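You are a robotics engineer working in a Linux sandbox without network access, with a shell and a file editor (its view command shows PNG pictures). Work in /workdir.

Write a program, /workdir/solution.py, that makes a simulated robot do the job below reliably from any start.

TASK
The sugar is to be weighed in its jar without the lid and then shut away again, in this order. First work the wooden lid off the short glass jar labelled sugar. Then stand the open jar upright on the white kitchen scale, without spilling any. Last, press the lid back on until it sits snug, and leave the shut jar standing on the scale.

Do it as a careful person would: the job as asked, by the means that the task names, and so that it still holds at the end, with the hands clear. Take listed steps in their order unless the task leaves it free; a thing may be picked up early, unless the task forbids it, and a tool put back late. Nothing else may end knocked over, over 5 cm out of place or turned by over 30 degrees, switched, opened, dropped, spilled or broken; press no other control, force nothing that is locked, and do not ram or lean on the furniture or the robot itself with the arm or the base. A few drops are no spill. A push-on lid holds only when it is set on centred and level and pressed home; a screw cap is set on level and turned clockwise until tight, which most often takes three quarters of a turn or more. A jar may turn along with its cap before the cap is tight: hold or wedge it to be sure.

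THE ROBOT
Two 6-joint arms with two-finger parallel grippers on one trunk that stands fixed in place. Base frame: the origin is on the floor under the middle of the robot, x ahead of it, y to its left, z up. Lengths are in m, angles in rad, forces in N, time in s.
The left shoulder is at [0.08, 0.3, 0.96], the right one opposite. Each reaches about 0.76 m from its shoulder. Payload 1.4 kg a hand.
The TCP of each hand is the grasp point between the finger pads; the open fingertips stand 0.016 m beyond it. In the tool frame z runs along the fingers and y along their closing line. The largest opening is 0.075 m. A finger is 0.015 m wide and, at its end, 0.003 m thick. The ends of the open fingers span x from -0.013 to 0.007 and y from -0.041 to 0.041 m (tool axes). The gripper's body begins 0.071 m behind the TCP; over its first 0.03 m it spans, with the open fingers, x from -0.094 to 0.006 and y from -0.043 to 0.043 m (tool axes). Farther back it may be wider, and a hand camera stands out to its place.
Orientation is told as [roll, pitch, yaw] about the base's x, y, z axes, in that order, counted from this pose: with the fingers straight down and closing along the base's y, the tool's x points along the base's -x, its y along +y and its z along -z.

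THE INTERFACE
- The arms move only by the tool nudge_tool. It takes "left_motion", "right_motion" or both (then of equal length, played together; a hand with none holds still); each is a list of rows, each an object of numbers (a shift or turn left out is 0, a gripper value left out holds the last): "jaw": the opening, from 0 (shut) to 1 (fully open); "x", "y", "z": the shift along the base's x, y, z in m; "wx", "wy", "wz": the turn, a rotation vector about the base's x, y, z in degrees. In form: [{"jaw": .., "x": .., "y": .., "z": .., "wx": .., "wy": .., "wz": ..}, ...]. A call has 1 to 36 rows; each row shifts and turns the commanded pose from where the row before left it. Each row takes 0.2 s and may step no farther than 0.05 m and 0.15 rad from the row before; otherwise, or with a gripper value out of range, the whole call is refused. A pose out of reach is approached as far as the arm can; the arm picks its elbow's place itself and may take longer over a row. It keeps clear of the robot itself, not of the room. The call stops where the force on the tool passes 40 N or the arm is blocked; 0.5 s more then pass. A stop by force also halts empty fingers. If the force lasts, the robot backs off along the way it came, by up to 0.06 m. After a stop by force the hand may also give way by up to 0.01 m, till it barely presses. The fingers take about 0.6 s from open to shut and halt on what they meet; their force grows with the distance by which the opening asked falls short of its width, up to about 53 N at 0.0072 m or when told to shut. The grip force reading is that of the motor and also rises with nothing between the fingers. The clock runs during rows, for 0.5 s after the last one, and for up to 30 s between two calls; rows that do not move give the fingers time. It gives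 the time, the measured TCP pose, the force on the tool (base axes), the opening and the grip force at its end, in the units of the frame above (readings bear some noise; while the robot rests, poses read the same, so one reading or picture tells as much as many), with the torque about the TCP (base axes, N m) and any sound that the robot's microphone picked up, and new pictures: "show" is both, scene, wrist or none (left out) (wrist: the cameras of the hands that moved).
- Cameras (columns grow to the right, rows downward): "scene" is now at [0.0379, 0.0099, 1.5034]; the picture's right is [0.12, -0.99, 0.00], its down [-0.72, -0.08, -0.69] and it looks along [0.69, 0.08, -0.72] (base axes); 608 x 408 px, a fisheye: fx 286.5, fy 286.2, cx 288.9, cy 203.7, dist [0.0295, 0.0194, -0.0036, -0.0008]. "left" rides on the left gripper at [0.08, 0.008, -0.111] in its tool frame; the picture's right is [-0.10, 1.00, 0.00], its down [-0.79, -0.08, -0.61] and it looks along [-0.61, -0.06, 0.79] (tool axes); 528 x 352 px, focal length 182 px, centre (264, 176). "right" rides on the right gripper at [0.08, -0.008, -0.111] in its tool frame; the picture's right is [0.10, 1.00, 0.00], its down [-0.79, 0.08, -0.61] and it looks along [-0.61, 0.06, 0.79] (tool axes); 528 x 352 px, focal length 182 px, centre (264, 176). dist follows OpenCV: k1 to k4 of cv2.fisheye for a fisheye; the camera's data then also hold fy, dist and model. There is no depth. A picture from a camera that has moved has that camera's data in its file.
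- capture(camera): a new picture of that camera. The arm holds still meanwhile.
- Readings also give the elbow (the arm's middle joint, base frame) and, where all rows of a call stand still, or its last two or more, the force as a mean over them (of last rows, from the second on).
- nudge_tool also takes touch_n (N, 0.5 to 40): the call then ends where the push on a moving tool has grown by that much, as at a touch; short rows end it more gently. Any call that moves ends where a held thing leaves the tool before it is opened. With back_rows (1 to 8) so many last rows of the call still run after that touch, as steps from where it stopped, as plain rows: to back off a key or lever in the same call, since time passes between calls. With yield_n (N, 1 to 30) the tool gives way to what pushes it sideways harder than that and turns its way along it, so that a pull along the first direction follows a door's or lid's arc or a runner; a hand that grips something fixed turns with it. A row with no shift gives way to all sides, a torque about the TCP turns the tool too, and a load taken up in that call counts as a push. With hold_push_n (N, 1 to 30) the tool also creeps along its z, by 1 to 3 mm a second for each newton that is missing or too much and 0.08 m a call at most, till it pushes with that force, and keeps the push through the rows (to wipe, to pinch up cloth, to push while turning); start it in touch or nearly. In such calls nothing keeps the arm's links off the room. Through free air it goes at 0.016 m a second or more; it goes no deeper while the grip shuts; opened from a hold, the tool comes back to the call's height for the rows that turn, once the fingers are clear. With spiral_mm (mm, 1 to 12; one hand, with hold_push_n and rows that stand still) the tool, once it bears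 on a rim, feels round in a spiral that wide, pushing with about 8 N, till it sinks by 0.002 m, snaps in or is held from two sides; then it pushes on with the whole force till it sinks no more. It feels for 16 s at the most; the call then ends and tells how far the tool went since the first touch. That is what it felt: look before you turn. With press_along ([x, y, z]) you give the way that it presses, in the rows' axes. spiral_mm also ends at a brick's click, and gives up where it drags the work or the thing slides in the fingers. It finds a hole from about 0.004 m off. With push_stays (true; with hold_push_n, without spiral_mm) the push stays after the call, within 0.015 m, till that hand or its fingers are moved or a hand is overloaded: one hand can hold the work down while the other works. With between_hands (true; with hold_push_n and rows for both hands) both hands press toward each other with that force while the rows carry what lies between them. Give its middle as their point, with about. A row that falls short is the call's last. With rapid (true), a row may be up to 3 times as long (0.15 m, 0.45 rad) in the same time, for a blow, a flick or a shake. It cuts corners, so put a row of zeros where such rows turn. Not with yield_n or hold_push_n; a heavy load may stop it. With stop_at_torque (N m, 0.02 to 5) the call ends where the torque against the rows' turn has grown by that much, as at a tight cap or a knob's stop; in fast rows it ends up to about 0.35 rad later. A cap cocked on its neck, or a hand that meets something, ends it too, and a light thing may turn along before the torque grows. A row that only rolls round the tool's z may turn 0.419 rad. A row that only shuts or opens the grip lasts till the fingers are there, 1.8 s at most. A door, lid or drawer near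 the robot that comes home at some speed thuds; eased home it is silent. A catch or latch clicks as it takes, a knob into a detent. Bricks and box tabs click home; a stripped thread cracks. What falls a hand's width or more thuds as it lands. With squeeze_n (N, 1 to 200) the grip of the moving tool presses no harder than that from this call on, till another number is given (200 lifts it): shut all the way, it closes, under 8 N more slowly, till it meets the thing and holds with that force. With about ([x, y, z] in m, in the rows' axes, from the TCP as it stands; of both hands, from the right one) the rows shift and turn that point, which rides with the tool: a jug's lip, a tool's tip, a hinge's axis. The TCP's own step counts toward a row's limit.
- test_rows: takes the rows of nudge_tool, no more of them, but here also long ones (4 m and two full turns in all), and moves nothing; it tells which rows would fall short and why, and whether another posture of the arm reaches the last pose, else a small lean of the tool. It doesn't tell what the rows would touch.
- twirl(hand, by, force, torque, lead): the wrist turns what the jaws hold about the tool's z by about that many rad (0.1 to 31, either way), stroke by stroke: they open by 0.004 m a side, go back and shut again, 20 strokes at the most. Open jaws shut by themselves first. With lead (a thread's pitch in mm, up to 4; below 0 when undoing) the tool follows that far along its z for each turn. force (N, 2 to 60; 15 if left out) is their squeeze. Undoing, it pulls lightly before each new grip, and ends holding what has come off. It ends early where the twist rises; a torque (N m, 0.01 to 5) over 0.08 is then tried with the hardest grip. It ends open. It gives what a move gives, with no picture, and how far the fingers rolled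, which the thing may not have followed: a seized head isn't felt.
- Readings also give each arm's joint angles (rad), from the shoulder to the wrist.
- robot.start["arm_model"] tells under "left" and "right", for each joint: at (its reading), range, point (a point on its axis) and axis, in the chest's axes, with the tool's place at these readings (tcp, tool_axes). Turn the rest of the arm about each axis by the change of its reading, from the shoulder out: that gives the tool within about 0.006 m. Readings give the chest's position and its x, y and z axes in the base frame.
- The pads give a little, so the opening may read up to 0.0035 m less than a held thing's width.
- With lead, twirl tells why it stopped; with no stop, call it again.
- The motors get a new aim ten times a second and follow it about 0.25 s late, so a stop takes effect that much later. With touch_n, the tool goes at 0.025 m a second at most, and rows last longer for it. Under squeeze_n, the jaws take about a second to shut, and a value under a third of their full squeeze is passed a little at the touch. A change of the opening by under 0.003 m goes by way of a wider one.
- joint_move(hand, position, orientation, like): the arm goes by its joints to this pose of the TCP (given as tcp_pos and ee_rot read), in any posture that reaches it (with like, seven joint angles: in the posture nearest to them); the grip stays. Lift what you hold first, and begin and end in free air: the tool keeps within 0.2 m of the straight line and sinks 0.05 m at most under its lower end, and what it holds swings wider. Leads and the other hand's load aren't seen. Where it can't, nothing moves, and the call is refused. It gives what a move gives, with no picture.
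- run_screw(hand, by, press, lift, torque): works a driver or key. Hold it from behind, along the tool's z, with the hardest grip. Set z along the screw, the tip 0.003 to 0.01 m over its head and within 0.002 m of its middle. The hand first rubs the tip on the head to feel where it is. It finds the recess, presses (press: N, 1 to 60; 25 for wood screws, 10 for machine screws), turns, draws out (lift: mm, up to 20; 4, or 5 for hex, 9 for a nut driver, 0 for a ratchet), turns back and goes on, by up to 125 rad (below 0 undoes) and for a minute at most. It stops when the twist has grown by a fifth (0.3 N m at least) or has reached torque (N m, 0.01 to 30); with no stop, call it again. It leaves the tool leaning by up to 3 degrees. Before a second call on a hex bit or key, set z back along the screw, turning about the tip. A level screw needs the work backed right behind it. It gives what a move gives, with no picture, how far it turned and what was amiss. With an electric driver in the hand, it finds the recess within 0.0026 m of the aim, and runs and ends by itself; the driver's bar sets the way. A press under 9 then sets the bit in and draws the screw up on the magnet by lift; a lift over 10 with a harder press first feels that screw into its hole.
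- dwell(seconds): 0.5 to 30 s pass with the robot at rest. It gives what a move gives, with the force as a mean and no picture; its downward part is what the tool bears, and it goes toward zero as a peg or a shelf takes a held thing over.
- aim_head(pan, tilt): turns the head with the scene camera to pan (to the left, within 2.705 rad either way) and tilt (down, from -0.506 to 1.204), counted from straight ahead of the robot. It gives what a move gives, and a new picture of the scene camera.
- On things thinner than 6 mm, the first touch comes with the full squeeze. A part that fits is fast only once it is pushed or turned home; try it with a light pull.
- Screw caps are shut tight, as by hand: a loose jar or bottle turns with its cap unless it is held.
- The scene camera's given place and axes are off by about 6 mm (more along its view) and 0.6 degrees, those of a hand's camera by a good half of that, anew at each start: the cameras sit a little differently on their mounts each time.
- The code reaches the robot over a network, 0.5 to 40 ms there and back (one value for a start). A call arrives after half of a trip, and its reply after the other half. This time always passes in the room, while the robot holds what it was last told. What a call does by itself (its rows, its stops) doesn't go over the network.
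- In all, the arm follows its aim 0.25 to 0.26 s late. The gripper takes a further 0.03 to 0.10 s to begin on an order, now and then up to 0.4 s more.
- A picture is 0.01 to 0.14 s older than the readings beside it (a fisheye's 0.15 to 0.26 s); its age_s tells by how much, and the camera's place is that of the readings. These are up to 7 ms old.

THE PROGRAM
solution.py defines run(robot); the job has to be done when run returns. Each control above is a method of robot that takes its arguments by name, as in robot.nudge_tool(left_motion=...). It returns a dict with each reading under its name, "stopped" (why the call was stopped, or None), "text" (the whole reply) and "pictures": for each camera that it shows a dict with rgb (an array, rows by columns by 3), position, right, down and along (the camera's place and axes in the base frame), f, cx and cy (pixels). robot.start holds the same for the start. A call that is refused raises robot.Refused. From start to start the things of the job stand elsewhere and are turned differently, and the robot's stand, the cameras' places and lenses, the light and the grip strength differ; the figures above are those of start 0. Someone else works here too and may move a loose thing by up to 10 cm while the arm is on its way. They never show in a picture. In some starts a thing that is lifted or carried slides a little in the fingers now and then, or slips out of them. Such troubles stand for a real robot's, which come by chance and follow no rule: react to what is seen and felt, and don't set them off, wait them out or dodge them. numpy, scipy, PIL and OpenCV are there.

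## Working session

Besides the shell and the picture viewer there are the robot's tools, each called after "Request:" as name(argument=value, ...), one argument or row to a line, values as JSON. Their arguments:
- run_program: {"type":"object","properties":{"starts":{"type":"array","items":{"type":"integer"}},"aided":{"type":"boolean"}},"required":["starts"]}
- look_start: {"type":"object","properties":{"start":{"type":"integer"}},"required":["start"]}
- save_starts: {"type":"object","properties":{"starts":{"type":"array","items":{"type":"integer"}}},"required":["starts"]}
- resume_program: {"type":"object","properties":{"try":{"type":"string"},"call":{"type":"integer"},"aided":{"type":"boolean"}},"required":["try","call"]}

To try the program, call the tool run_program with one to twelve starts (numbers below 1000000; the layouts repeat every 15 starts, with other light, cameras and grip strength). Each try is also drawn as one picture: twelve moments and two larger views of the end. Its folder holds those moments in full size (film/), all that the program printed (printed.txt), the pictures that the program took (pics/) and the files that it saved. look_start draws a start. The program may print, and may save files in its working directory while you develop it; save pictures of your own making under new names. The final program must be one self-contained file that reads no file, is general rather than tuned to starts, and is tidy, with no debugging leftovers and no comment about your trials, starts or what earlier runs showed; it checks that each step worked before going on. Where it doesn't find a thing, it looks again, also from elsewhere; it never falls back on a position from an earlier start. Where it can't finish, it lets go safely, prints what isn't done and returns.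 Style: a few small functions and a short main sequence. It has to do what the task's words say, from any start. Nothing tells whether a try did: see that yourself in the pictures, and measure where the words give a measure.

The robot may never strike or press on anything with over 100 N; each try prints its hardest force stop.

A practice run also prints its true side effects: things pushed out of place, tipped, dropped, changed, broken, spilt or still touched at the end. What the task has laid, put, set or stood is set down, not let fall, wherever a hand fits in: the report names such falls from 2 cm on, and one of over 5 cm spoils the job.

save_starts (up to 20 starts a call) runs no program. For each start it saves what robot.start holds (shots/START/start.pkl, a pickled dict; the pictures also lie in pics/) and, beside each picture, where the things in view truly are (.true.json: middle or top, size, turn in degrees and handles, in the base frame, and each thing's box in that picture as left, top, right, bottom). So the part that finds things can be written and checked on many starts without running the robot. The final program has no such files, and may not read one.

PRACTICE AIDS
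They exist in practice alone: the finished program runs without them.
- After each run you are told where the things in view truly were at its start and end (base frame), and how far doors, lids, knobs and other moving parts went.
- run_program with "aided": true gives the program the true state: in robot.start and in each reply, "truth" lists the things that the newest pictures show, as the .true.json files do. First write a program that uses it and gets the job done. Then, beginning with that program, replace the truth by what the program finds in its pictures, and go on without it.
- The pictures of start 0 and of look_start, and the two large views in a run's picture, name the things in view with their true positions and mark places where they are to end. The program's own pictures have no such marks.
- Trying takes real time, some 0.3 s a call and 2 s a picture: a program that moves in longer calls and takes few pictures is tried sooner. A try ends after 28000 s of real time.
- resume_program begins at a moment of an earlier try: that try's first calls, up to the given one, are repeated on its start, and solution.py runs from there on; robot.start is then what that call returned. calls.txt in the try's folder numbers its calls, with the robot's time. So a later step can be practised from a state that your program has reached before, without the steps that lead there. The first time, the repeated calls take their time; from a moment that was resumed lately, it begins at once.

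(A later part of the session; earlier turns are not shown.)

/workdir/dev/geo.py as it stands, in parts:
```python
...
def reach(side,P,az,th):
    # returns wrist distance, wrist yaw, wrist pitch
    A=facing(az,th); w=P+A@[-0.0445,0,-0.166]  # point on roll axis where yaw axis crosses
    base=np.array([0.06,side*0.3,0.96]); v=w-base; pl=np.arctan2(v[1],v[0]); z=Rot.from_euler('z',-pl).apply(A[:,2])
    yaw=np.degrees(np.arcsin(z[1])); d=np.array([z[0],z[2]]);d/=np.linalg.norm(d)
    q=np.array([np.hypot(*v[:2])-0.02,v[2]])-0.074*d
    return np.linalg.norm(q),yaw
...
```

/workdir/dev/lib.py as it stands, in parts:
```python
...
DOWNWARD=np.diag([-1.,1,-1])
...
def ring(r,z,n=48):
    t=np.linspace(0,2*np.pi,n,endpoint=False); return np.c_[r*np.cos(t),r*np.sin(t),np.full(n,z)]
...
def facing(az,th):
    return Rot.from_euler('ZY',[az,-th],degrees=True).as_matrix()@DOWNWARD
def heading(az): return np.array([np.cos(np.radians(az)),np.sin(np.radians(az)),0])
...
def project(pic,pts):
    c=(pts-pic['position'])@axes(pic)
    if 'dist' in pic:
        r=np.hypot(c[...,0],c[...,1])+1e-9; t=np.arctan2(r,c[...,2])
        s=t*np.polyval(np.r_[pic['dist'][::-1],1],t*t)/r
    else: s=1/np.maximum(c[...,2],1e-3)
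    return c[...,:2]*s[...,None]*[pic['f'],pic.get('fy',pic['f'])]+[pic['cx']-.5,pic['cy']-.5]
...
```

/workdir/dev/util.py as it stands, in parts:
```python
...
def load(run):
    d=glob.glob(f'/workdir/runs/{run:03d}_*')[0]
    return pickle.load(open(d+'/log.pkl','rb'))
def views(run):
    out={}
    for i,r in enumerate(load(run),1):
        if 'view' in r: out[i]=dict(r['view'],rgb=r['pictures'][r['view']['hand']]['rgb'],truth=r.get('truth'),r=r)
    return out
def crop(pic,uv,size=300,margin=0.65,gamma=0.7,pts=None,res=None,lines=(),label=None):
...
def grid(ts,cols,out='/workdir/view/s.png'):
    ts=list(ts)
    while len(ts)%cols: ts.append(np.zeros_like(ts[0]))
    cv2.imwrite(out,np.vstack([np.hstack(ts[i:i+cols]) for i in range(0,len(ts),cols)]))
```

```bash
cd /workdir; cat dev/e4.py; echo ------; cat dev/e5.py; echo -----; cat dev/sc.py; echo -----; cat dev/geo.py; echo ----; cat dev/util.py; echo ----; cat dev/kin.py; echo ---; cat dev/sheet.py
```

```text
def run(robot):
    try: main(robot)
    finally: pickle.dump(LOG,open('log.pkl','wb'))
def main(robot):
    L,R=Hand(robot,'left'),Hand(robot,'right')
    L.calibrate(); R.calibrate()
    lid=np.array(truth(robot.start,'sugar jar lid')['centre'])
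    L.go(np.array([0.36,0.3,1.05]),facing(0,20)); R.go(np.array([0.36,-0.3,1.05]),facing(0,20))
    az=np.degrees(np.arctan2(lid[1]-0.3,lid[0]-0.06)); A=facing(az,80); d=heading(az)
    L.go(lid-0.1*d+0.04*UP,A)
    for back,up in ((0.05,0.01),(0.03,0.003),(0.0,0.003)):
        lid,_,q=find_lid(L.look(),lid); print('lid',lid*1e3,q,'rel',(lid-L.pos)@facing(az,90)*1e3)
        P=lid-back*d+up*UP
        L.go(P,A,step=0.015); L.settle(P,A)
    lid,_,q=find_lid(L.look(),lid,0.01); print('lid',lid*1e3,q,'rel',(lid-L.pos)@facing(az,90)*1e3); tell(L.r)
    L.play([{'jaw':0},{},{}]); L.say('gripped')
    lid,Rl,q=find_lid(L.look(),lid,0.01,1); print('lid',lid*1e3,q,'rel',(lid-L.pos)@facing(az,90)*1e3,Rl[:,2]*57.3); tell(L.r)
    L.go(L.pos+0.03*UP,A,step=0.01); L.say('lifted')
    lid,Rl,q=find_lid(L.look(),L.pos,0.01,1); print('lid',lid*1e3,q,'rel',(lid-L.pos)@facing(az,90)*1e3,Rl[:,2]*57.3); tell(L.r)
    Wp=np.array([0.58,0.02,1.085]); A=facing(-70,80)
    L.go(Wp,A,step=0.02); L.look(); L.settle(Wp,A,0.003)
    lid,Rl,q=find_lid(L.look(),L.pos,0.01,1); print('lid',lid*1e3,q,'rel',(lid-L.pos)@facing(-70,90)*1e3,Rl[:,2]*57.3); tell(L.r)
    B=facing(70,90); d=heading(70)
    R.go(lid-0.075*UP-0.12*d+0.02*UP,B)
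    for back in (0.08,0.05):
        lid,_,q=find_lid(R.look(),lid); print('lid',lid*1e3,q,'rel',(lid-R.pos)@B*1e3)
        P=lid-back*d-0.073*UP
        R.go(P,B,step=0.015); R.settle(P,B)
    lid,_,q=find_lid(R.look(),lid); print('lid',lid*1e3,q,'rel',(lid-R.pos)@B*1e3); tell(R.r)
------
def main(robot):
    L,R=Hand(robot,'left'),Hand(robot,'right')
    L.play([{'z':0.01}]*3); R.play([{'z':0.01}]*3); R.play([{}]); tell(R.r); R.say('')
    d=heading(70)
    R.play(rows(0.03*d,np.zeros(3),0.01)+[{'jaw':0},{},{}]); R.say('gripped'); L.r=R.r; L.say('')
    both(L,R,[{}],[{}]); tell(L.r)
    for i in range(25):
        both(L,R,[{'z':0.002}]*2,[{'z':-0.002}]*2)
        print(i,L.pos*1e3,R.pos*1e3,L.force,R.force,L.r['left_ft_torque'],L.r['right_ft_torque'],[ (o['centre'][2],o['tilt']) for o in L.r.get('truth',[]) if 'sugar' in o['name']])
        if L.r.get('heard'): break
-----
import numpy as np, cv2
from scipy.spatial.transform import Rotation as Rot
CELL=0.002
def axes(pic): return np.stack([pic['right'],pic['down'],pic['along']],1)
def project(pic,pts):
    c=(pts-pic['position'])@axes(pic)
    if 'dist' in pic:
        r=np.hypot(c[...,0],c[...,1])+1e-9; t=np.arctan2(r,c[...,2])
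        s=t*np.polyval(np.r_[pic['dist'][::-1],1],t*t)/r
    else: s=1/np.maximum(c[...,2],1e-3)
    return c[...,:2]*s[...,None]*[pic['f'],pic.get('fy',pic['f'])]+[pic['cx']-.5,pic['cy']-.5]
def plan(pic,z):
    x,y=np.meshgrid(np.arange(0.3,1.0,CELL),np.arange(-0.6,0.6,CELL),indexing='ij')
    pts=np.stack([x,y,np.full_like(x,z)],-1)
    uv=project(pic,pts).astype('f4')
    return cv2.remap(pic['rgb'].astype('f4'),uv,None,cv2.INTER_LINEAR),pts
def disc(r):
    n=int(r/CELL); y,x=np.mgrid[-n:n+1,-n:n+1]; k=(np.hypot(x,y)<=r/CELL).astype('f4'); return k/k.sum()
def find_scale(pic,z=0.898):
    im,pts=plan(pic,z); g=im.min(2); best=None
    for lev in np.arange(60,200,10):
        m=cv2.morphologyEx((g>lev).astype('u1'),cv2.MORPH_OPEN,np.ones((5,5)))
        for c in cv2.findContours(m,cv2.RETR_LIST,cv2.CHAIN_APPROX_NONE)[0]:
            (u,v),(a,b),ang=cv2.minAreaRect(c)
            s=np.sort([a+1,b+1])*CELL
            if np.abs(s/[0.17,0.22]-1).max()>0.12 or cv2.contourArea(c)<0.9*a*b: continue
            inside=cv2.drawContours(np.zeros_like(m),[c],0,1,-1)>0
            white=np.median(g[inside]); 
            cost=abs(lev-0.68*white)
            if best is None or cost<best[0]:
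                core=cv2.erode(inside.astype('u1'),np.ones((7,7)))>0
                mid=pts[0,0]+[v*CELL,u*CELL,0]
                t=np.radians(ang+(90 if b>a else 0)); long=np.array([np.sin(t),np.cos(t),0])
                dark=pts[core&(g<0.7*white)]
                if len(dark)<10: continue
                long*=-np.sign((dark.mean(0)-mid)@long)
                best=(cost,mid,long,s,white)
    return best
def find_jar(pic,z=0.88):
    im,pts=plan(pic,z+0.112); L=np.log(im+8)
    red=np.clip(L[...,0]-L[...,1],-.1,.6)
    inner=cv2.filter2D(red,-1,disc(0.032)); 
    ring=(cv2.filter2D(red,-1,disc(0.056))*56**2-cv2.filter2D(red,-1,disc(0.044))*44**2)/(56**2-44**2)
    im2,_=plan(pic,z+0.025); g=np.log(im2.min(2)+8)
    a=cv2.filter2D(g,-1,disc(0.026)); b=(cv2.filter2D(g,-1,disc(0.062))*62**2-cv2.filter2D(g,-1,disc(0.05))*50**2)/(62**2-50**2)
    sc=np.minimum((inner-ring)/0.3,1.5*np.clip((a-b)/0.6,0,None))
    i=np.unravel_index(np.argmax(sc),sc.shape)
    s2=sc.copy(); s2[np.linalg.norm(pts-pts[i],axis=2)<0.06]=0; j=np.unravel_index(np.argmax(s2),sc.shape)
    return pts[i],sc[i],(inner-ring)[i],(a-b)[i],s2[j],pts[j]
if __name__=='__main__':
    import pickle,json
    np.set_printoptions(precision=1,suppress=True,linewidth=200)
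    for s in range(35):
        S=pickle.load(open(f'/workdir/shots/{s}/start.pkl','rb')); pic=S['pictures']['scene']
        T={o['name']:o for o in json.load(open(f'/workdir/shots/{s}/pics/000_scene.true.json'))['things']}
        b=find_scale(pic); j=find_jar(pic)
        print(s,'scale',None if b is None else ((b[1]-T['kitchen scale']['centre'])[:2]*1000,round(np.degrees(np.arctan2(b[2][1],b[2][0]))),b[3]*1000,int(b[4])),'jar',(j[0]-T['sugar jar']['centre'])[:2]*1000,np.round(j[1:5],2).tolist(),j[5][:2]*100,T['sugar jar']['centre'][:2],T['kitchen scale']['centre'][:2])
-----
from lib import *
from scipy.spatial import cKDTree
def cloud(gap):
    P=[]
    for z in np.arange(-0.07,0.0161,0.002):
        top=np.interp(z,[-0.07,-0.045,0.016],[-0.094,-0.09,-0.005])
        t=np.interp(z,[-0.07,-0.06,-0.0107,0.016],[0.033,0.033,0.0074,0.003])
        for x in np.linspace(top,0.006,int((0.006-top)/0.002)+2):
            for y in (0,t) if top<x<0.006 else np.linspace(0,t,6):
                P+= [(x,gap/2+y,z),(x,-gap/2-y,z)]
    for x in np.arange(-0.094,0.007,0.004):
        for y in np.arange(-0.06,0.061,0.004): P.append((x,y,-0.06))
    return np.array(P)
def clear(thj,hj,sj,thl,sl,S):
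    a=cloud(0.07)@facing(0,thj).T+[-sj,0,hj]; T=cKDTree(a)
    b=cloud(0.075)@facing(S,thl).T-sl*heading(S)+[0,0,0.109]
    return min(T.query(b+[0,0,dz])[0].min() for dz in (0,0.02))
def reach(side,P,az,th):
    # returns wrist distance, wrist yaw, wrist pitch
    A=facing(az,th); w=P+A@[-0.0445,0,-0.166]  # point on roll axis where yaw axis crosses
    base=np.array([0.06,side*0.3,0.96]); v=w-base; pl=np.arctan2(v[1],v[0]); z=Rot.from_euler('z',-pl).apply(A[:,2])
    yaw=np.degrees(np.arcsin(z[1])); d=np.array([z[0],z[2]]);d/=np.linalg.norm(d)
    q=np.array([np.hypot(*v[:2])-0.02,v[2]])-0.074*d
    return np.linalg.norm(q),yaw
if __name__=='__main__':
    for thj,hj in ((68,.07),(65,.06),(75,.078)):
      for sj in (0.008,0.02,0.028):
        print('jar th',thj,'short',sj,[ (S,int(1e3*clear(thj,hj,sj,75,0.007,S))) for S in (120,130,140,150,160,170,180)])
    for Wp in ((0.635,0.085),(0.62,0.02),(0.585,0.085),(0.535,0.085),(0.535,-0.015)):
        print(Wp)
        for th in (70,80,90): print('  R lid',th,[(az,int(1e3*reach(-1,np.r_[Wp,0.989]-0.007*heading(az),az,th)[0])) for az in range(40,101,10)])
        for th in (68,): print('  L jar',th,[(az,int(1e3*r[0]),int(r[1])) for az in range(-50,-101,-10) for r in [reach(1,np.r_[Wp,0.95]-0.025*heading(az),az,th)]])
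    import kin
    q,e,m=kin.ik('right',np.array([.635,.085,.989]),facing(50,80)); print(q*100,e,reach(-1,np.array([.635,.085,.989]),50,80),np.linalg.norm(np.subtract(*[kin.fk('right',q,True)[2][k] for k in (1,3)]))*1e3)
----
from lib import *
import glob
def load(run):
    d=glob.glob(f'/workdir/runs/{run:03d}_*')[0]
    return pickle.load(open(d+'/log.pkl','rb'))
def views(run):
    out={}
    for i,r in enumerate(load(run),1):
        if 'view' in r: out[i]=dict(r['view'],rgb=r['pictures'][r['view']['hand']]['rgb'],truth=r.get('truth'),r=r)
    return out
def crop(pic,uv,size=300,margin=0.65,gamma=0.7,pts=None,res=None,lines=(),label=None):
    im=pic['rgb'][...,::-1]; m=(uv.min(0)+uv.max(0))/2; r=max(np.ptp(uv,axis=0))*margin; s=size/2/r
    k=1 if 'dist' in pic else -1
    M=np.array([[k*s,0,size/2-k*s*m[0]],[0,k*s,size/2-k*s*m[1]]])
    t=cv2.warpAffine(im,M,(size,size),flags=cv2.INTER_CUBIC); t=(255*(t/255.)**gamma).astype('u1')
    if pts is not None:
        for i,p in enumerate(pts): cv2.circle(t,tuple((M@[*p,1]).round().astype(int)),1,(0,255,0) if res is None or abs(res[i])<.8 else (0,0,255),-1 if size<400 else 0)
    for l in lines: cv2.polylines(t,[(np.c_[l,np.ones(len(l))]@M.T).round().astype('i4')],False,(0,255,255),1)
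    if label: cv2.putText(t,str(label),(3,13),0,.45,(0,255,255))
    return t
def tile(pic,d,size=300,label=None): return crop(pic,d['uv'],size,pts=d['pts'],res=d['res'],label=label)
def grid(ts,cols,out='/workdir/view/s.png'):
    ts=list(ts)
    while len(ts)%cols: ts.append(np.zeros_like(ts[0]))
    cv2.imwrite(out,np.vstack([np.hstack(ts[i:i+cols]) for i in range(0,len(ts),cols)]))
----
import numpy as np, pickle
from scipy.spatial.transform import Rotation as Rot
from scipy.optimize import least_squares
S=pickle.load(open('/workdir/shots/0/start.pkl','rb'))
M=S['arm_model']
J=[0,1,3,4,5,6]
def fk(h,q,full=False):
    m=M[h]; R=np.eye(3); t=np.zeros(3); pts=[]
    for k,j in enumerate(J):
        a=np.array(m['axis'][j]);a/=np.linalg.norm(a); p=np.array(m['point'][j])
        pts.append(R@p+t+[0,0,.96])
        Q=Rot.from_rotvec(a*(q[k]-m['at'][j])).as_matrix()
        t=t+R@(p-Q@p); R=R@Q
    P=R@np.array(m['tcp'])+t+[0,0,.96]; A=R@np.array(m['tool_axes']).T
    return (P,A,pts) if full else (P,A)
R0=np.diag([-1.,1,-1])
def ori(az,th,roll=0):
    return Rot.from_euler('ZY',[az,-th],degrees=True).as_matrix()@R0@Rot.from_euler('z',roll,degrees=True).as_matrix()
def ik(h,P,A,q0=None):
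    m=M[h]; lo=np.array([m['range'][j][0] for j in J]); hi=np.array([m['range'][j][1] for j in J])
    if q0 is None: q0=np.array([m['at'][j] for j in J])
    def r(q):
        p,a=fk(h,q); return np.r_[(p-P)*5,Rot.from_matrix(a@A.T).as_rotvec()]
    s=least_squares(r,np.clip(q0,lo+1e-3,hi-1e-3),bounds=(lo,hi))
    return s.x,np.linalg.norm(s.fun),np.min(np.minimum(s.x-lo,hi-s.x))
if __name__=='__main__':
    np.set_printoptions(precision=2,suppress=True)
    for name,h,P in [('R mid jar','right',(0.55,0.03,0.93)),('L mid lid','left',(0.55,0.03,0.99)),('R far pan jar','right',(0.68,-0.062,0.96)),('R far pan lid','right',(0.68,-0.062,1.02)),('L far pan lid','left',(0.68,-0.112,1.02)),('L far pan jar','left',(0.68,-0.112,0.96))]:
        print(name,P)
        s=1 if h=='right' else -1
        for roll in (0,180):
          for th in (30,45,60,75,90):
            row=''
            for az in range(-15,136,15):
                A=ori(s*az,th,roll)
                best=min((ik(h,np.array(P),A,q0) for q0 in ([None] if roll==0 else [np.array([.3,1.,1,0.5,.5,1.5]),np.array([.3,1.,1,0.5,2.5,-1.5]),np.array([.3,1.,1,0.5,.5,-1.5]),np.array([.3,1.,1,0.5,2.5,1.5])])),key=lambda z:z[1])
                row+=f'{az:4d}:'+(f'{best[2]:.2f}' if best[1]<2e-3 else ' -- ')
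            if '.' in row: print('  roll',roll,'th',th,row)
---
import sys,cv2,numpy as np,os
def sheet(paths,out,cols=2,scale=1.5,flip=True,crop=None):
    t=[]
    for p in paths:
        im=cv2.imread(p)
        if flip and 'scene' not in p and 'film' not in p: im=im[::-1,::-1]
        if crop: im=im[crop[1]:crop[3],crop[0]:crop[2]]
        im=cv2.resize(im,None,fx=scale,fy=scale,interpolation=cv2.INTER_CUBIC)
        cv2.putText(im,'/'.join(p.split('/')[-3:]).replace('/pics','').replace('.png',''),(4,14),0,0.45,(0,255,255),1)
        t.append(im)
    H=max(i.shape[0] for i in t);Wd=max(i.shape[1] for i in t)
    t=[cv2.copyMakeBorder(i,0,H-i.shape[0],0,Wd-i.shape[1],0) for i in t]
    while len(t)%cols: t.append(np.zeros_like(t[0]))
    cv2.imwrite(out,np.vstack([np.hstack(t[i:i+cols]) for i in range(0,len(t),cols)]))
if __name__=='__main__':
    import argparse
    a=argparse.ArgumentParser();a.add_argument('p',nargs='+');a.add_argument('-c',type=int,default=2);a.add_argument('-s',type=float,default=1.5);a.add_argument('-o',default='/workdir/view/s.png');a.add_argument('--crop')
    a=a.parse_args(); sheet(a.p,a.o,a.c,a.s,crop=[int(x) for x in a.crop.split(',')] if a.crop else None)
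```

View /workdir/start0/pics/000_scene.png

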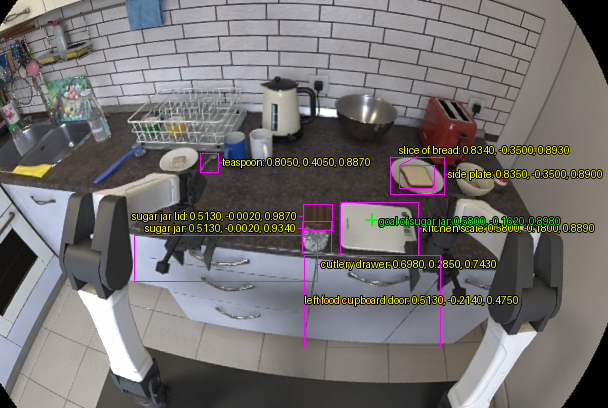

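```bash
cd /workdir; ls runs/008_start7 runs/008_start7/*; cat runs/008_start7/printed.txt | tail -30; cat shots/7/pics/000_scene.true.json | head -80; python3 -c "
import pickle
S=pickle.load(open('shots/0/start.pkl','rb'))
print(S['arm_model']['right']); print(S.keys())"
```

```text
runs/008_start7/calls.txt
runs/008_start7/film.png
runs/008_start7/log.pkl
runs/008_start7/printed.txt
runs/008_start7/solution.py

runs/008_start7:
calls.txt
film
film.png
log.pkl
pics
printed.txt
solution.py

runs/008_start7/film:
00_43s.png
01_43s.png
02_43s.png
03_48s.png
04_48s.png
05_48s.png
06_48s.png
07_48s.png
08_48s.png
09_53s.png
10_53s.png
11_53s.png

runs/008_start7/pics:
050_right.json
050_right.png
      true sugar jar [0.58, 0.021, 1.053] 1 37.0
      true sugar jar lid [0.58, 0.021, 1.106] 1 37.0
 right t 49.1 [ 570.1   -7.1 1013.9] F [-0.4 -0.7 -1.6] T [0.0, -0.01, 0.07] gap 0.0749 0.1
gripped right t 51.0 [ 580.    21.5 1032.9] F [-4.1 -1.5  0.5] T [0.15, -0.05, 0.08] gap 0.0714 58.7
 left t 51.0 [ 578.8   20.2 1118. ] F [-1.3  1.5 -6. ] T [-0.14, -0.12, -0.03] gap 0.0679 58.9
      true sugar jar [0.581, 0.022, 1.053] 1 37.0
      true sugar jar lid [0.581, 0.022, 1.106] 1 37.0
   !! None ['heard: pop']
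0 [ 581.5   20.6 1133.6] [ 577.8   21.2 1013.5] [-4.4  1.6 -5.4] [ 0.  -1.3  0.1] [0.02, 0.02, 0.07] [0.07, -0.04, 0.02] [(1.033, 3), (1.121, 7)]
{"time_s": 0.0, "things": [{"name": "sugar jar", "centre": [0.581, 0.047, 0.934], "size": [0.072, 0.072, 0.108], "yaw": 81.0, "tilt": 0, "foot_top_z": [0.88, 0.988], "box": [212, 88, 244, 123]}, {"name": "kitchen scale pan", "top": [0.63, -0.112, 0.898], "size": [0.146, 0.14], "yaw": 0.0}, {"name": "kitchen scale", "centre": [0.63, -0.13, 0.889], "size": [0.17, 0.22, 0.018], "yaw": 0.0, "tilt": 0, "foot_top_z": [0.88, 0.898], "box": [249, 69, 335, 116]}, {"name": "sugar jar lid", "centre": [0.581, 0.047, 0.987], "size": [0.071, 0.071, 0.02], "yaw": 81.0, "tilt": 0, "foot_top_z": [0.977, 0.997], "box": [210, 73, 240, 98]}, {"name": "cutlery drawer", "centre": [0.748, 0.335, 0.743], "handles": [[0.524, 0.335, 0.769]], "moves": "slides", "axis": [-1.0, 0.0, 0.0], "now": 0.0, "shut_open": [0.0, 0.4], "box": [65, 133, 244, 187]}]}{'at': [0.00489, 0.46757, 0.0, 1.62734, 1.04371, 1.57778, -0.00454], 'range': [[-2.58309, 3.01942], [-1.53589, 2.05949], [0.0, 0.0], [0.03491, 3.05433], [-1.53589, 1.53589], [0.03491, 3.10669], [-2.05949, 2.05949]], 'point': [[0.06, -0.3, -0.0409], [0.08, -0.2999, 0.0], [0.08, -0.2999, 0.0], [0.199, -0.2993, 0.2357], [0.4411, -0.2981, 0.165], [0.4808, -0.2979, 0.0911], [0.4415, -0.2984, 0.0557]], 'axis': [[0.0, 0.0, 1.0], [-0.0049, 1.0, 0.0], [0.0, 0.0, 0.0], [-0.0049, 1.0, 0.0], [-0.0049, 1.0, 0.0], [-1.0, -0.0049, -0.0029], [0.003, -0.0069, -1.0]], 'slides': [False, False, False, False, False, False, False], 'tcp': [0.3978, -0.2997, -0.0754], 'tool_axes': [[-1.0, -0.0094, -0.0029], [-0.0094, 0.9999, -0.0069], [0.003, -0.0069, -1.0]]}
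dict_keys(['stopped', 'text', 'time', 'left_tcp_pos', 'left_ee_rot', 'left_contact_force', 'left_ft_torque', 'left_finger_gap', 'left_grip_force', 'left_joint angles', 'left_elbow', 'right_tcp_pos', 'right_ee_rot', 'right_contact_force', 'right_ft_torque', 'right_finger_gap', 'right_grip_force', 'right_joint angles', 'right_elbow', 'chest position', 'chest axes', 'head pan, tilt', 'pictures', 'arm_model'])
```

```bash
cd /workdir; ls runs/006_start7/pics/*.png runs/004_start7/pics/*.png runs/003_start7/pics/*.png| tr '\n' ' '; python3 dev/sheet.py $(ls runs/006_start7/pics/*right.png | tail -3) $(ls runs/006_start7/pics/*left.png | tail -1) -s 1.6
```

```text
runs/003_start7/pics/000_left.png runs/003_start7/pics/000_right.png runs/003_start7/pics/000_scene.png runs/003_start7/pics/003_left.png runs/003_start7/pics/005_left.png runs/003_start7/pics/006_left.png runs/003_start7/pics/007_left.png runs/003_start7/pics/010_right.png runs/003_start7/pics/011_left.png runs/003_start7/pics/012_right.png runs/003_start7/pics/013_left.png runs/003_start7/pics/014_scene.png runs/004_start7/pics/000_left.png runs/004_start7/pics/000_right.png runs/004_start7/pics/000_scene.png runs/004_start7/pics/005_left.png runs/004_start7/pics/006_left.png runs/004_start7/pics/007_left.png runs/004_start7/pics/008_left.png runs/004_start7/pics/008_right.png runs/004_start7/pics/010_left.png runs/004_start7/pics/010_right.png runs/004_start7/pics/011_left.png runs/004_start7/pics/011_right.png runs/006_start7/pics/000_left.png runs/006_start7/pics/000_right.png runs/006_start7/pics/000_scene.png runs/006_start7/pics/005_left.png runs/006_start7/pics/008_left.png runs/006_start7/pics/013_left.png runs/006_start7/pics/022_left.png runs/006_start7/pics/025_left.png runs/006_start7/pics/027_left.png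 runs/006_start7/pics/030_left.png runs/006_start7/pics/034_left.png runs/006_start7/pics/037_right.png runs/006_start7/pics/040_right.png runs/006_start7/pics/045_right.png 
```

View /workdir/view/s.png

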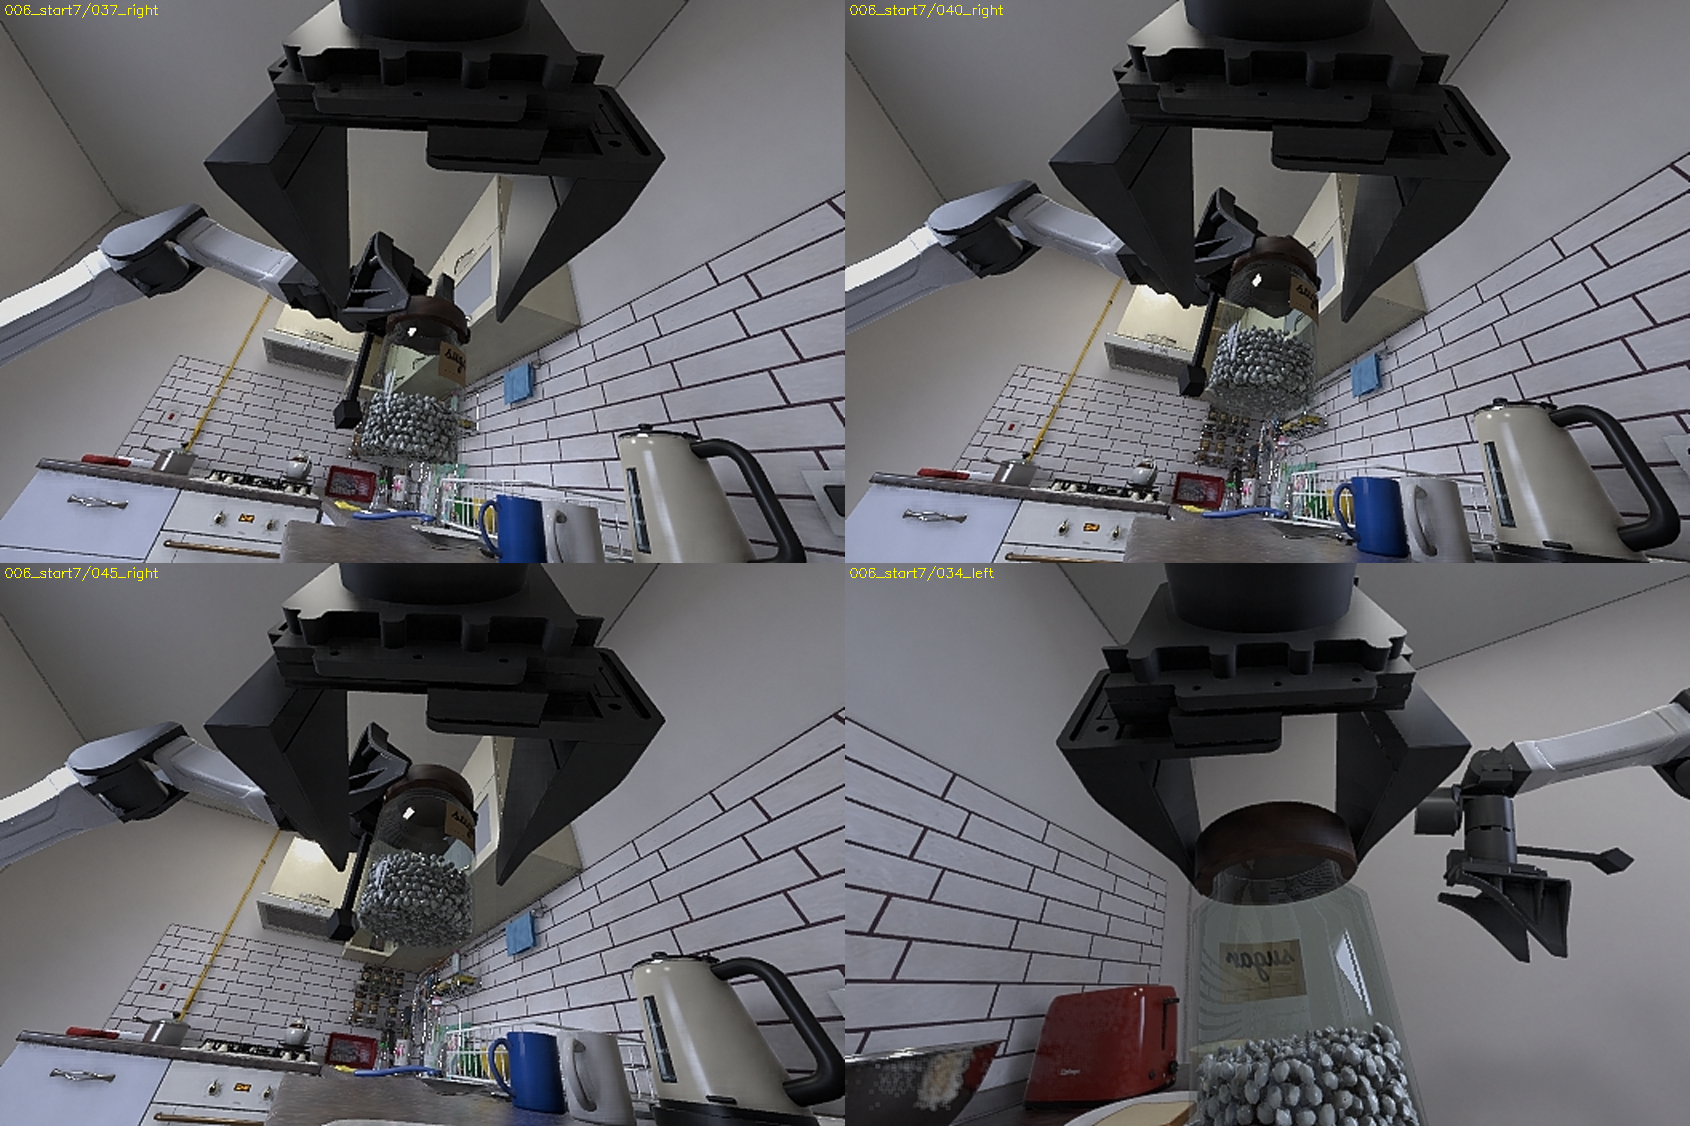

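```bash
cd /workdir/dev; cat > t1.py <<'E'
from util import *
V=views(6); print(V.keys())
v=V[[k for k in V if V[k]['hand']=='left'][-1]]; r=v['r']
P=np.array(r['right_tcp_pos']); A=Rot.from_euler('xyz',r['right_ee_rot']).as_matrix()@DOWNWARD
print(P,A,r['right_finger_gap'])
ts=[]
for y in (0.0375,-0.0375):
    z,x=np.meshgrid(np.arange(-0.16,0.06,0.00035),np.arange(-0.13,0.13,0.00035))
    pts=P+np.stack([x,np.full_like(x,y),z],-1)@A.T
    im=cv2.remap(v['rgb'][...,::-1].copy(),project(v,pts).astype('f4'),None,cv2.INTER_CUBIC); im=(255*(im/255.)**0.6).astype('u1')
    for g in np.arange(-0.16,0.06,0.02): cv2.line(im,(int((g+.16)/.00035),0),(int((g+.16)/.00035),2000),(0,255,255) if abs(g)<1e-6 else (0,120,120),1)
    for g in np.arange(-0.12,0.13,0.02): cv2.line(im,(0,int((g+.13)/.00035)),(2000,int((g+.13)/.00035)),(0,255,255) if abs(g)<1e-6 else (0,120,120),1)
    ts.append(im)
grid(ts,2)
E
python3 t1.py
```

```text
dict_keys([4, 7, 11, 19, 21, 23, 25, 29, 31, 34, 38])
[ 0.4 -0.3  1. ] [[-0.9  0.   0.3]
 [ 0.   1.  -0. ]
 [-0.3 -0.  -0.9]] 0.0749
```

View /workdir/view/s.png

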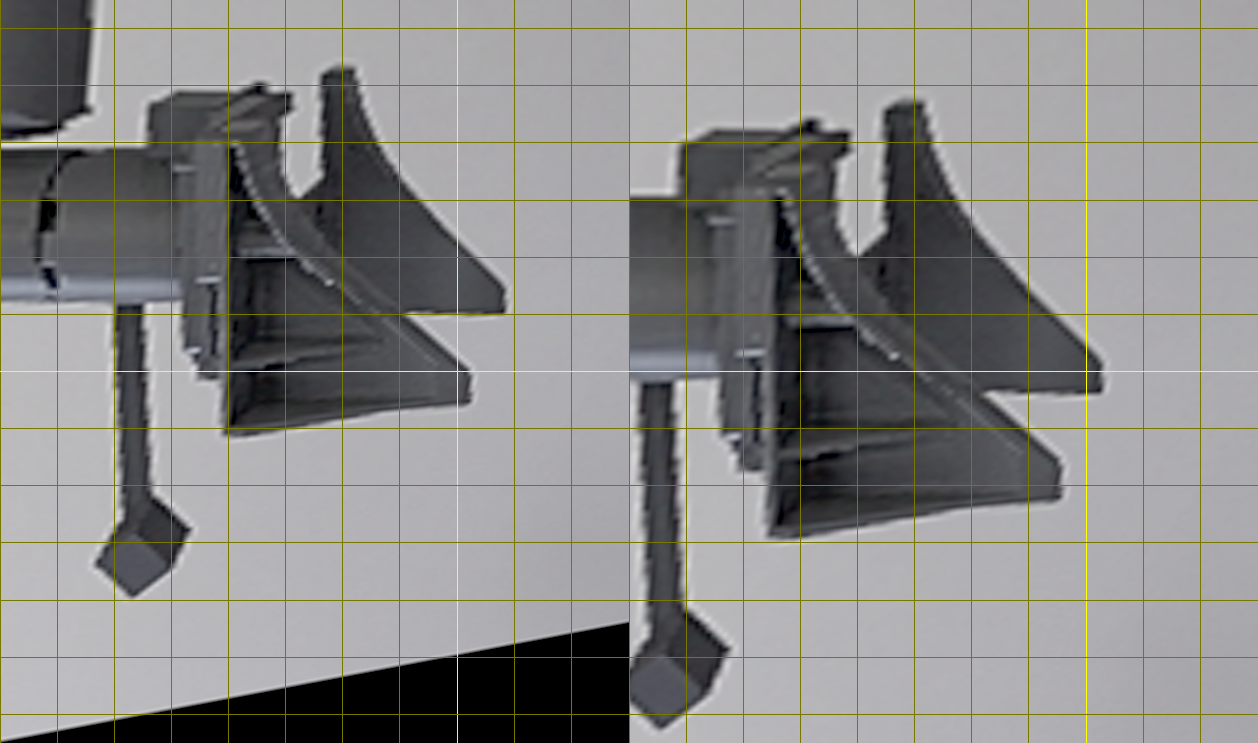

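```bash
cd /workdir/dev; cat > geo2.py <<'E'
from geo import *
def cloud(gap):
    P=[]
    for z in np.arange(-0.06,0.0161,0.002):
        top=np.interp(z,[-0.06,-0.046,-0.038,-0.028,0.016],[-0.094,-0.092,-0.066,-0.051,-0.005])
        t=np.interp(z,[-0.06,-0.048,-0.03,-0.0107,0.016],[0.033,0.023,0.0155,0.0074,0.003])
        for x in np.linspace(top,0.006,int((0.006-top)/0.002)+2):
            for y in (0,t) if top<x<0.006 else np.linspace(0,t,6):
                P+= [(x,gap/2+y,z),(x,-gap/2-y,z)]
    for z in np.arange(-0.1,-0.059,0.005):
      for x in np.arange(-0.094,0.007,0.004):
        for y in np.arange(-0.05,0.051,0.004): P.append((x,y,z))
    for x in np.arange(0,0.1,0.004): P.append((x,0,-0.11))
    return np.array(P)
def clear(thj,hj,sj,thl,sl,S):
    a=cloud(0.07)@facing(0,thj).T+[-sj,0,hj]; T=cKDTree(a)
    b=cloud(0.075)@facing(S,thl).T-sl*heading(S)+[0,0,0.108]
    return min(T.query(b+[0,0,dz])[0].min() for dz in (0,0.02))
for thj,hj,sj in ((90,.02,.008),(90,.025,.008),(90,.03,.008),(85,.02,.008),(95,.025,.008),(100,.03,.008)):
    for thl in (70,76):
        print(thj,hj,sj,thl,[(S,int(1e3*clear(thj,hj,sj,thl,0.006,S))) for S in (80,90,100,110,120,130)])
for P in ((0.68,-0.112),(0.68,-0.062)):
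  for th in (70,76,80,84,90): print('L pan',P,th,[(az,int(1e3*reach(1,np.r_[P,0.966]-0.006*heading(az),az,th)[0])) for az in (-15,-25,-35,-45)])
for P in ((0.68,-0.112),(0.68,-0.062)):
  for th in (60,70,76): print('R pan',P,th,[(az,int(1e3*reach(-1,np.r_[P,1.03]-0.006*heading(az),az,th)[0])) for az in (10,20,30,45,60)])
for P in ((0.633,0.086),(0.633,0.036),(0.533,0.0)):
  for th in (70,76,80): print('R W',P,th,[(az,int(1e3*reach(-1,np.r_[P,1.0]-0.006*heading(az),az,th)[0])) for az in (40,50,60,70,80)])
  for th in (68,90): print('L W',P,th,[(az,int(1e3*r[0]),int(r[1])) for az in (-20,-30,-40,-50) for r in [reach(1,np.r_[P,.92]-0.006*heading(az),az,th)]])
for P in ((0.69,0.1),(0.75,0.1),(0.79,0.1),(0.75,0.25)):
  az=np.degrees(np.arctan2(P[1]-.3,P[0]-.06))
  print('L jar',P,[(th,int(1e3*reach(1,np.r_[P,0.945]-0.008*heading(az),az,th)[0])) for th in (60,68,74)])
E
python3 geo2.py; python3 - <<'E'
import json
for s in range(15):
    T={o['name']:o for o in json.load(open(f'/workdir/shots/{s}/pics/000_scene.true.json'))['things']}
    print(s,T['sugar jar']['centre'][:2],T['kitchen scale']['centre'][:2],[ (k,v['centre'][:2],v.get('handles')) for k,v in T.items() if 'handles' in v][:1])
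E
```

```text
90 0.02 0.008 70 [(80, 2), (90, 1), (100, 6), (110, 15), (120, 18), (130, 19)]
90 0.02 0.008 76 [(80, 0), (90, 0), (100, 5), (110, 15), (120, 18), (130, 19)]
90 0.025 0.008 70 [(80, 0), (90, 0), (100, 4), (110, 14), (120, 16), (130, 18)]
90 0.025 0.008 76 [(80, 0), (90, 0), (100, 3), (110, 13), (120, 16), (130, 18)]
90 0.03 0.008 70 [(80, 0), (90, 0), (100, 3), (110, 12), (120, 15), (130, 15)]
90 0.03 0.008 76 [(80, 0), (90, 0), (100, 3), (110, 12), (120, 15), (130, 16)]
85 0.02 0.008 70 [(80, 0), (90, 0), (100, 0), (110, 7), (120, 11), (130, 13)]
85 0.02 0.008 76 [(80, 0), (90, 0), (100, 0), (110, 6), (120, 11), (130, 13)]
95 0.025 0.008 70 [(80, 3), (90, 5), (100, 13), (110, 21), (120, 23), (130, 23)]
95 0.025 0.008 76 [(80, 0), (90, 2), (100, 12), (110, 21), (120, 23), (130, 23)]
100 0.03 0.008 70 [(80, 5), (90, 9), (100, 20), (110, 26), (120, 26), (130, 25)]
100 0.03 0.008 76 [(80, 1), (90, 5), (100, 18), (110, 25), (120, 26), (130, 26)]
L pan (0.68, -0.112) 70 [(-15, 534), (-25, 526), (-35, 524), (-45, 528)]
L pan (0.68, -0.112) 76 [(-15, 518), (-25, 510), (-35, 507), (-45, 511)]
L pan (0.68, -0.112) 80 [(-15, 509), (-25, 500), (-35, 498), (-45, 502)]
L pan (0.68, -0.112) 84 [(-15, 501), (-25, 492), (-35, 490), (-45, 494)]
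L pan (0.68, -0.112) 90 [(-15, 492), (-25, 483), (-35, 481), (-45, 485)]
L pan (0.68, -0.062) 70 [(-15, 505), (-25, 499), (-35, 499), (-45, 505)]
L pan (0.68, -0.062) 76 [(-15, 489), (-25, 482), (-35, 482), (-45, 488)]
L pan (0.68, -0.062) 80 [(-15, 479), (-25, 473), (-35, 472), (-45, 479)]
L pan (0.68, -0.062) 84 [(-15, 471), (-25, 464), (-35, 464), (-45, 471)]
L pan (0.68, -0.062) 90 [(-15, 462), (-25, 455), (-35, 455), (-45, 462)]
R pan (0.68, -0.112) 60 [(10, 493), (20, 492), (30, 497), (45, 514), (60, 544)]
R pan (0.68, -0.112) 70 [(10, 456), (20, 455), (30, 460), (45, 478), (60, 510)]
R pan (0.68, -0.112) 76 [(10, 436), (20, 435), (30, 440), (45, 459), (60, 491)]
R pan (0.68, -0.062) 60 [(10, 510), (20, 506), (30, 509), (45, 522), (60, 549)]
R pan (0.68, -0.062) 70 [(10, 473), (20, 469), (30, 472), (45, 486), (60, 515)]
R pan (0.68, -0.062) 76 [(10, 453), (20, 449), (30, 452), (45, 467), (60, 496)]
R W (0.633, 0.086) 70 [(40, 484), (50, 491), (60, 503), (70, 522), (80, 546)]
R W (0.633, 0.086) 76 [(40, 465), (50, 472), (60, 485), (70, 504), (80, 528)]
R W (0.633, 0.086) 80 [(40, 455), (50, 462), (60, 475), (70, 493), (80, 517)]
L W (0.633, 0.086) 68 [(-20, 390, 0), (-30, 393, -11), (-40, 402, -23), (-50, 417, -34)]
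L W (0.633, 0.086) 90 [(-20, 345, 0), (-30, 348, -13), (-40, 359, -26), (-50, 375, -39)]
R W (0.633, 0.036) 70 [(40, 461), (50, 469), (60, 484), (70, 505), (80, 532)]
R W (0.633, 0.036) 76 [(40, 442), (50, 451), (60, 466), (70, 487), (80, 514)]
R W (0.633, 0.036) 80 [(40, 431), (50, 440), (60, 456), (70, 476), (80, 503)]
L W (0.633, 0.036) 68 [(-20, 410, 5), (-30, 410, -6), (-40, 416, -18), (-50, 429, -29)]
L W (0.633, 0.036) 90 [(-20, 365, 6), (-30, 365, -7), (-40, 373, -20), (-50, 387, -34)]
R W (0.533, 0.0) 70 [(40, 364), (50, 372), (60, 386), (70, 407), (80, 434)]
R W (0.533, 0.0) 76 [(40, 344), (50, 352), (60, 367), (70, 387), (80, 414)]
R W (0.533, 0.0) 80 [(40, 332), (50, 340), (60, 355), (70, 375), (80, 402)]
L W (0.533, 0.0) 68 [(-20, 345, 15), (-30, 340, 2), (-40, 342, -9), (-50, 350, -21)]
L W (0.533, 0.0) 90 [(-20, 299, 17), (-30, 294, 3), (-40, 296, -10), (-50, 305, -25)]
L jar (0.69, 0.1) [(60, 469), (68, 442), (74, 425)]
L jar (0.75, 0.1) [(60, 524), (68, 498), (74, 481)]
L jar (0.79, 0.1) [(60, 561), (68, 535), (74, 519)]
L jar (0.75, 0.25) [(60, 499), (68, 472), (74, 455)]
0 [0.513, -0.002] [0.58, -0.18] [('cutlery drawer', [0.698, 0.285], [[0.474, 0.285, 0.769]])]
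1 [0.672, 0.193] [0.68, -0.13] [('cutlery drawer', [0.798, 0.335], [[0.574, 0.335, 0.769]])]
2 [0.67, 0.072] [0.63, -0.13] [('cutlery drawer', [0.748, 0.335], [[0.524, 0.335, 0.769]])]
3 [0.584, 0.248] [0.63, -0.08] [('kitchen scale tare button', [0.685, -0.166], [[0.685, -0.166, 0.901]])]
4 [0.673, 0.11] [0.63, -0.08] [('kitchen scale tare button', [0.685, -0.166], [[0.685, -0.166, 0.901]])]
5 [0.619, 0.2] [0.63, -0.13] [('kitchen scale tare button', [0.685, -0.216], [[0.685, -0.216, 0.901]])]
6 [0.687, 0.116] [0.58, -0.13] [('cutlery drawer', [0.698, 0.335], [[0.474, 0.335, 0.769]])]
7 [0.581, 0.047] [0.63, -0.13] [('cutlery drawer', [0.748, 0.335], [[0.524, 0.335, 0.769]])]
8 [0.641, 0.111] [0.58, -0.08] [('kitchen scale tare button', [0.635, -0.166], [[0.635, -0.166, 0.901]])]
9 [0.571, 0.242] [0.63, -0.08] [('kitchen scale tare button', [0.685, -0.166], [[0.685, -0.166, 0.901]])]
10 [0.641, 0.103] [0.68, -0.08] [('kitchen scale tare button', [0.735, -0.166], [[0.735, -0.166, 0.901]])]
11 [0.676, 0.093] [0.68, -0.08] [('kitchen scale tare button', [0.735, -0.166], [[0.735, -0.166, 0.901]])]
12 [0.646, 0.136] [0.63, -0.13] [('cutlery drawer', [0.748, 0.335], [[0.524, 0.335, 0.769]])]
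13 [0.682, 0.036] [0.68, -0.13] [('kitchen scale tare button', [0.735, -0.216], [[0.735, -0.216, 0.901]])]
14 [0.579, 0.1] [0.63, -0.08] [('kitchen scale tare button', [0.685, -0.166], [[0.685, -0.166, 0.901]])]
```

```bash
cd /workdir/dev; cat > t2.py <<'E'
from util import *
import json
ts=[]
for s in range(35):
    S=pickle.load(open(f'/workdir/shots/{s}/start.pkl','rb')); pic=S['pictures']['scene']
    T={o['name']:o for o in json.load(open(f'/workdir/shots/{s}/pics/000_scene.true.json'))['things']}
    c=np.array(T['sugar jar']['centre'])
    ts.append(crop(pic,project(pic,c+np.r_[ring(.036,-.054),ring(.036,.06)]),200,0.9,label=s))
grid(ts,7)
E
python3 t2.py
```

```text
(no output)
```

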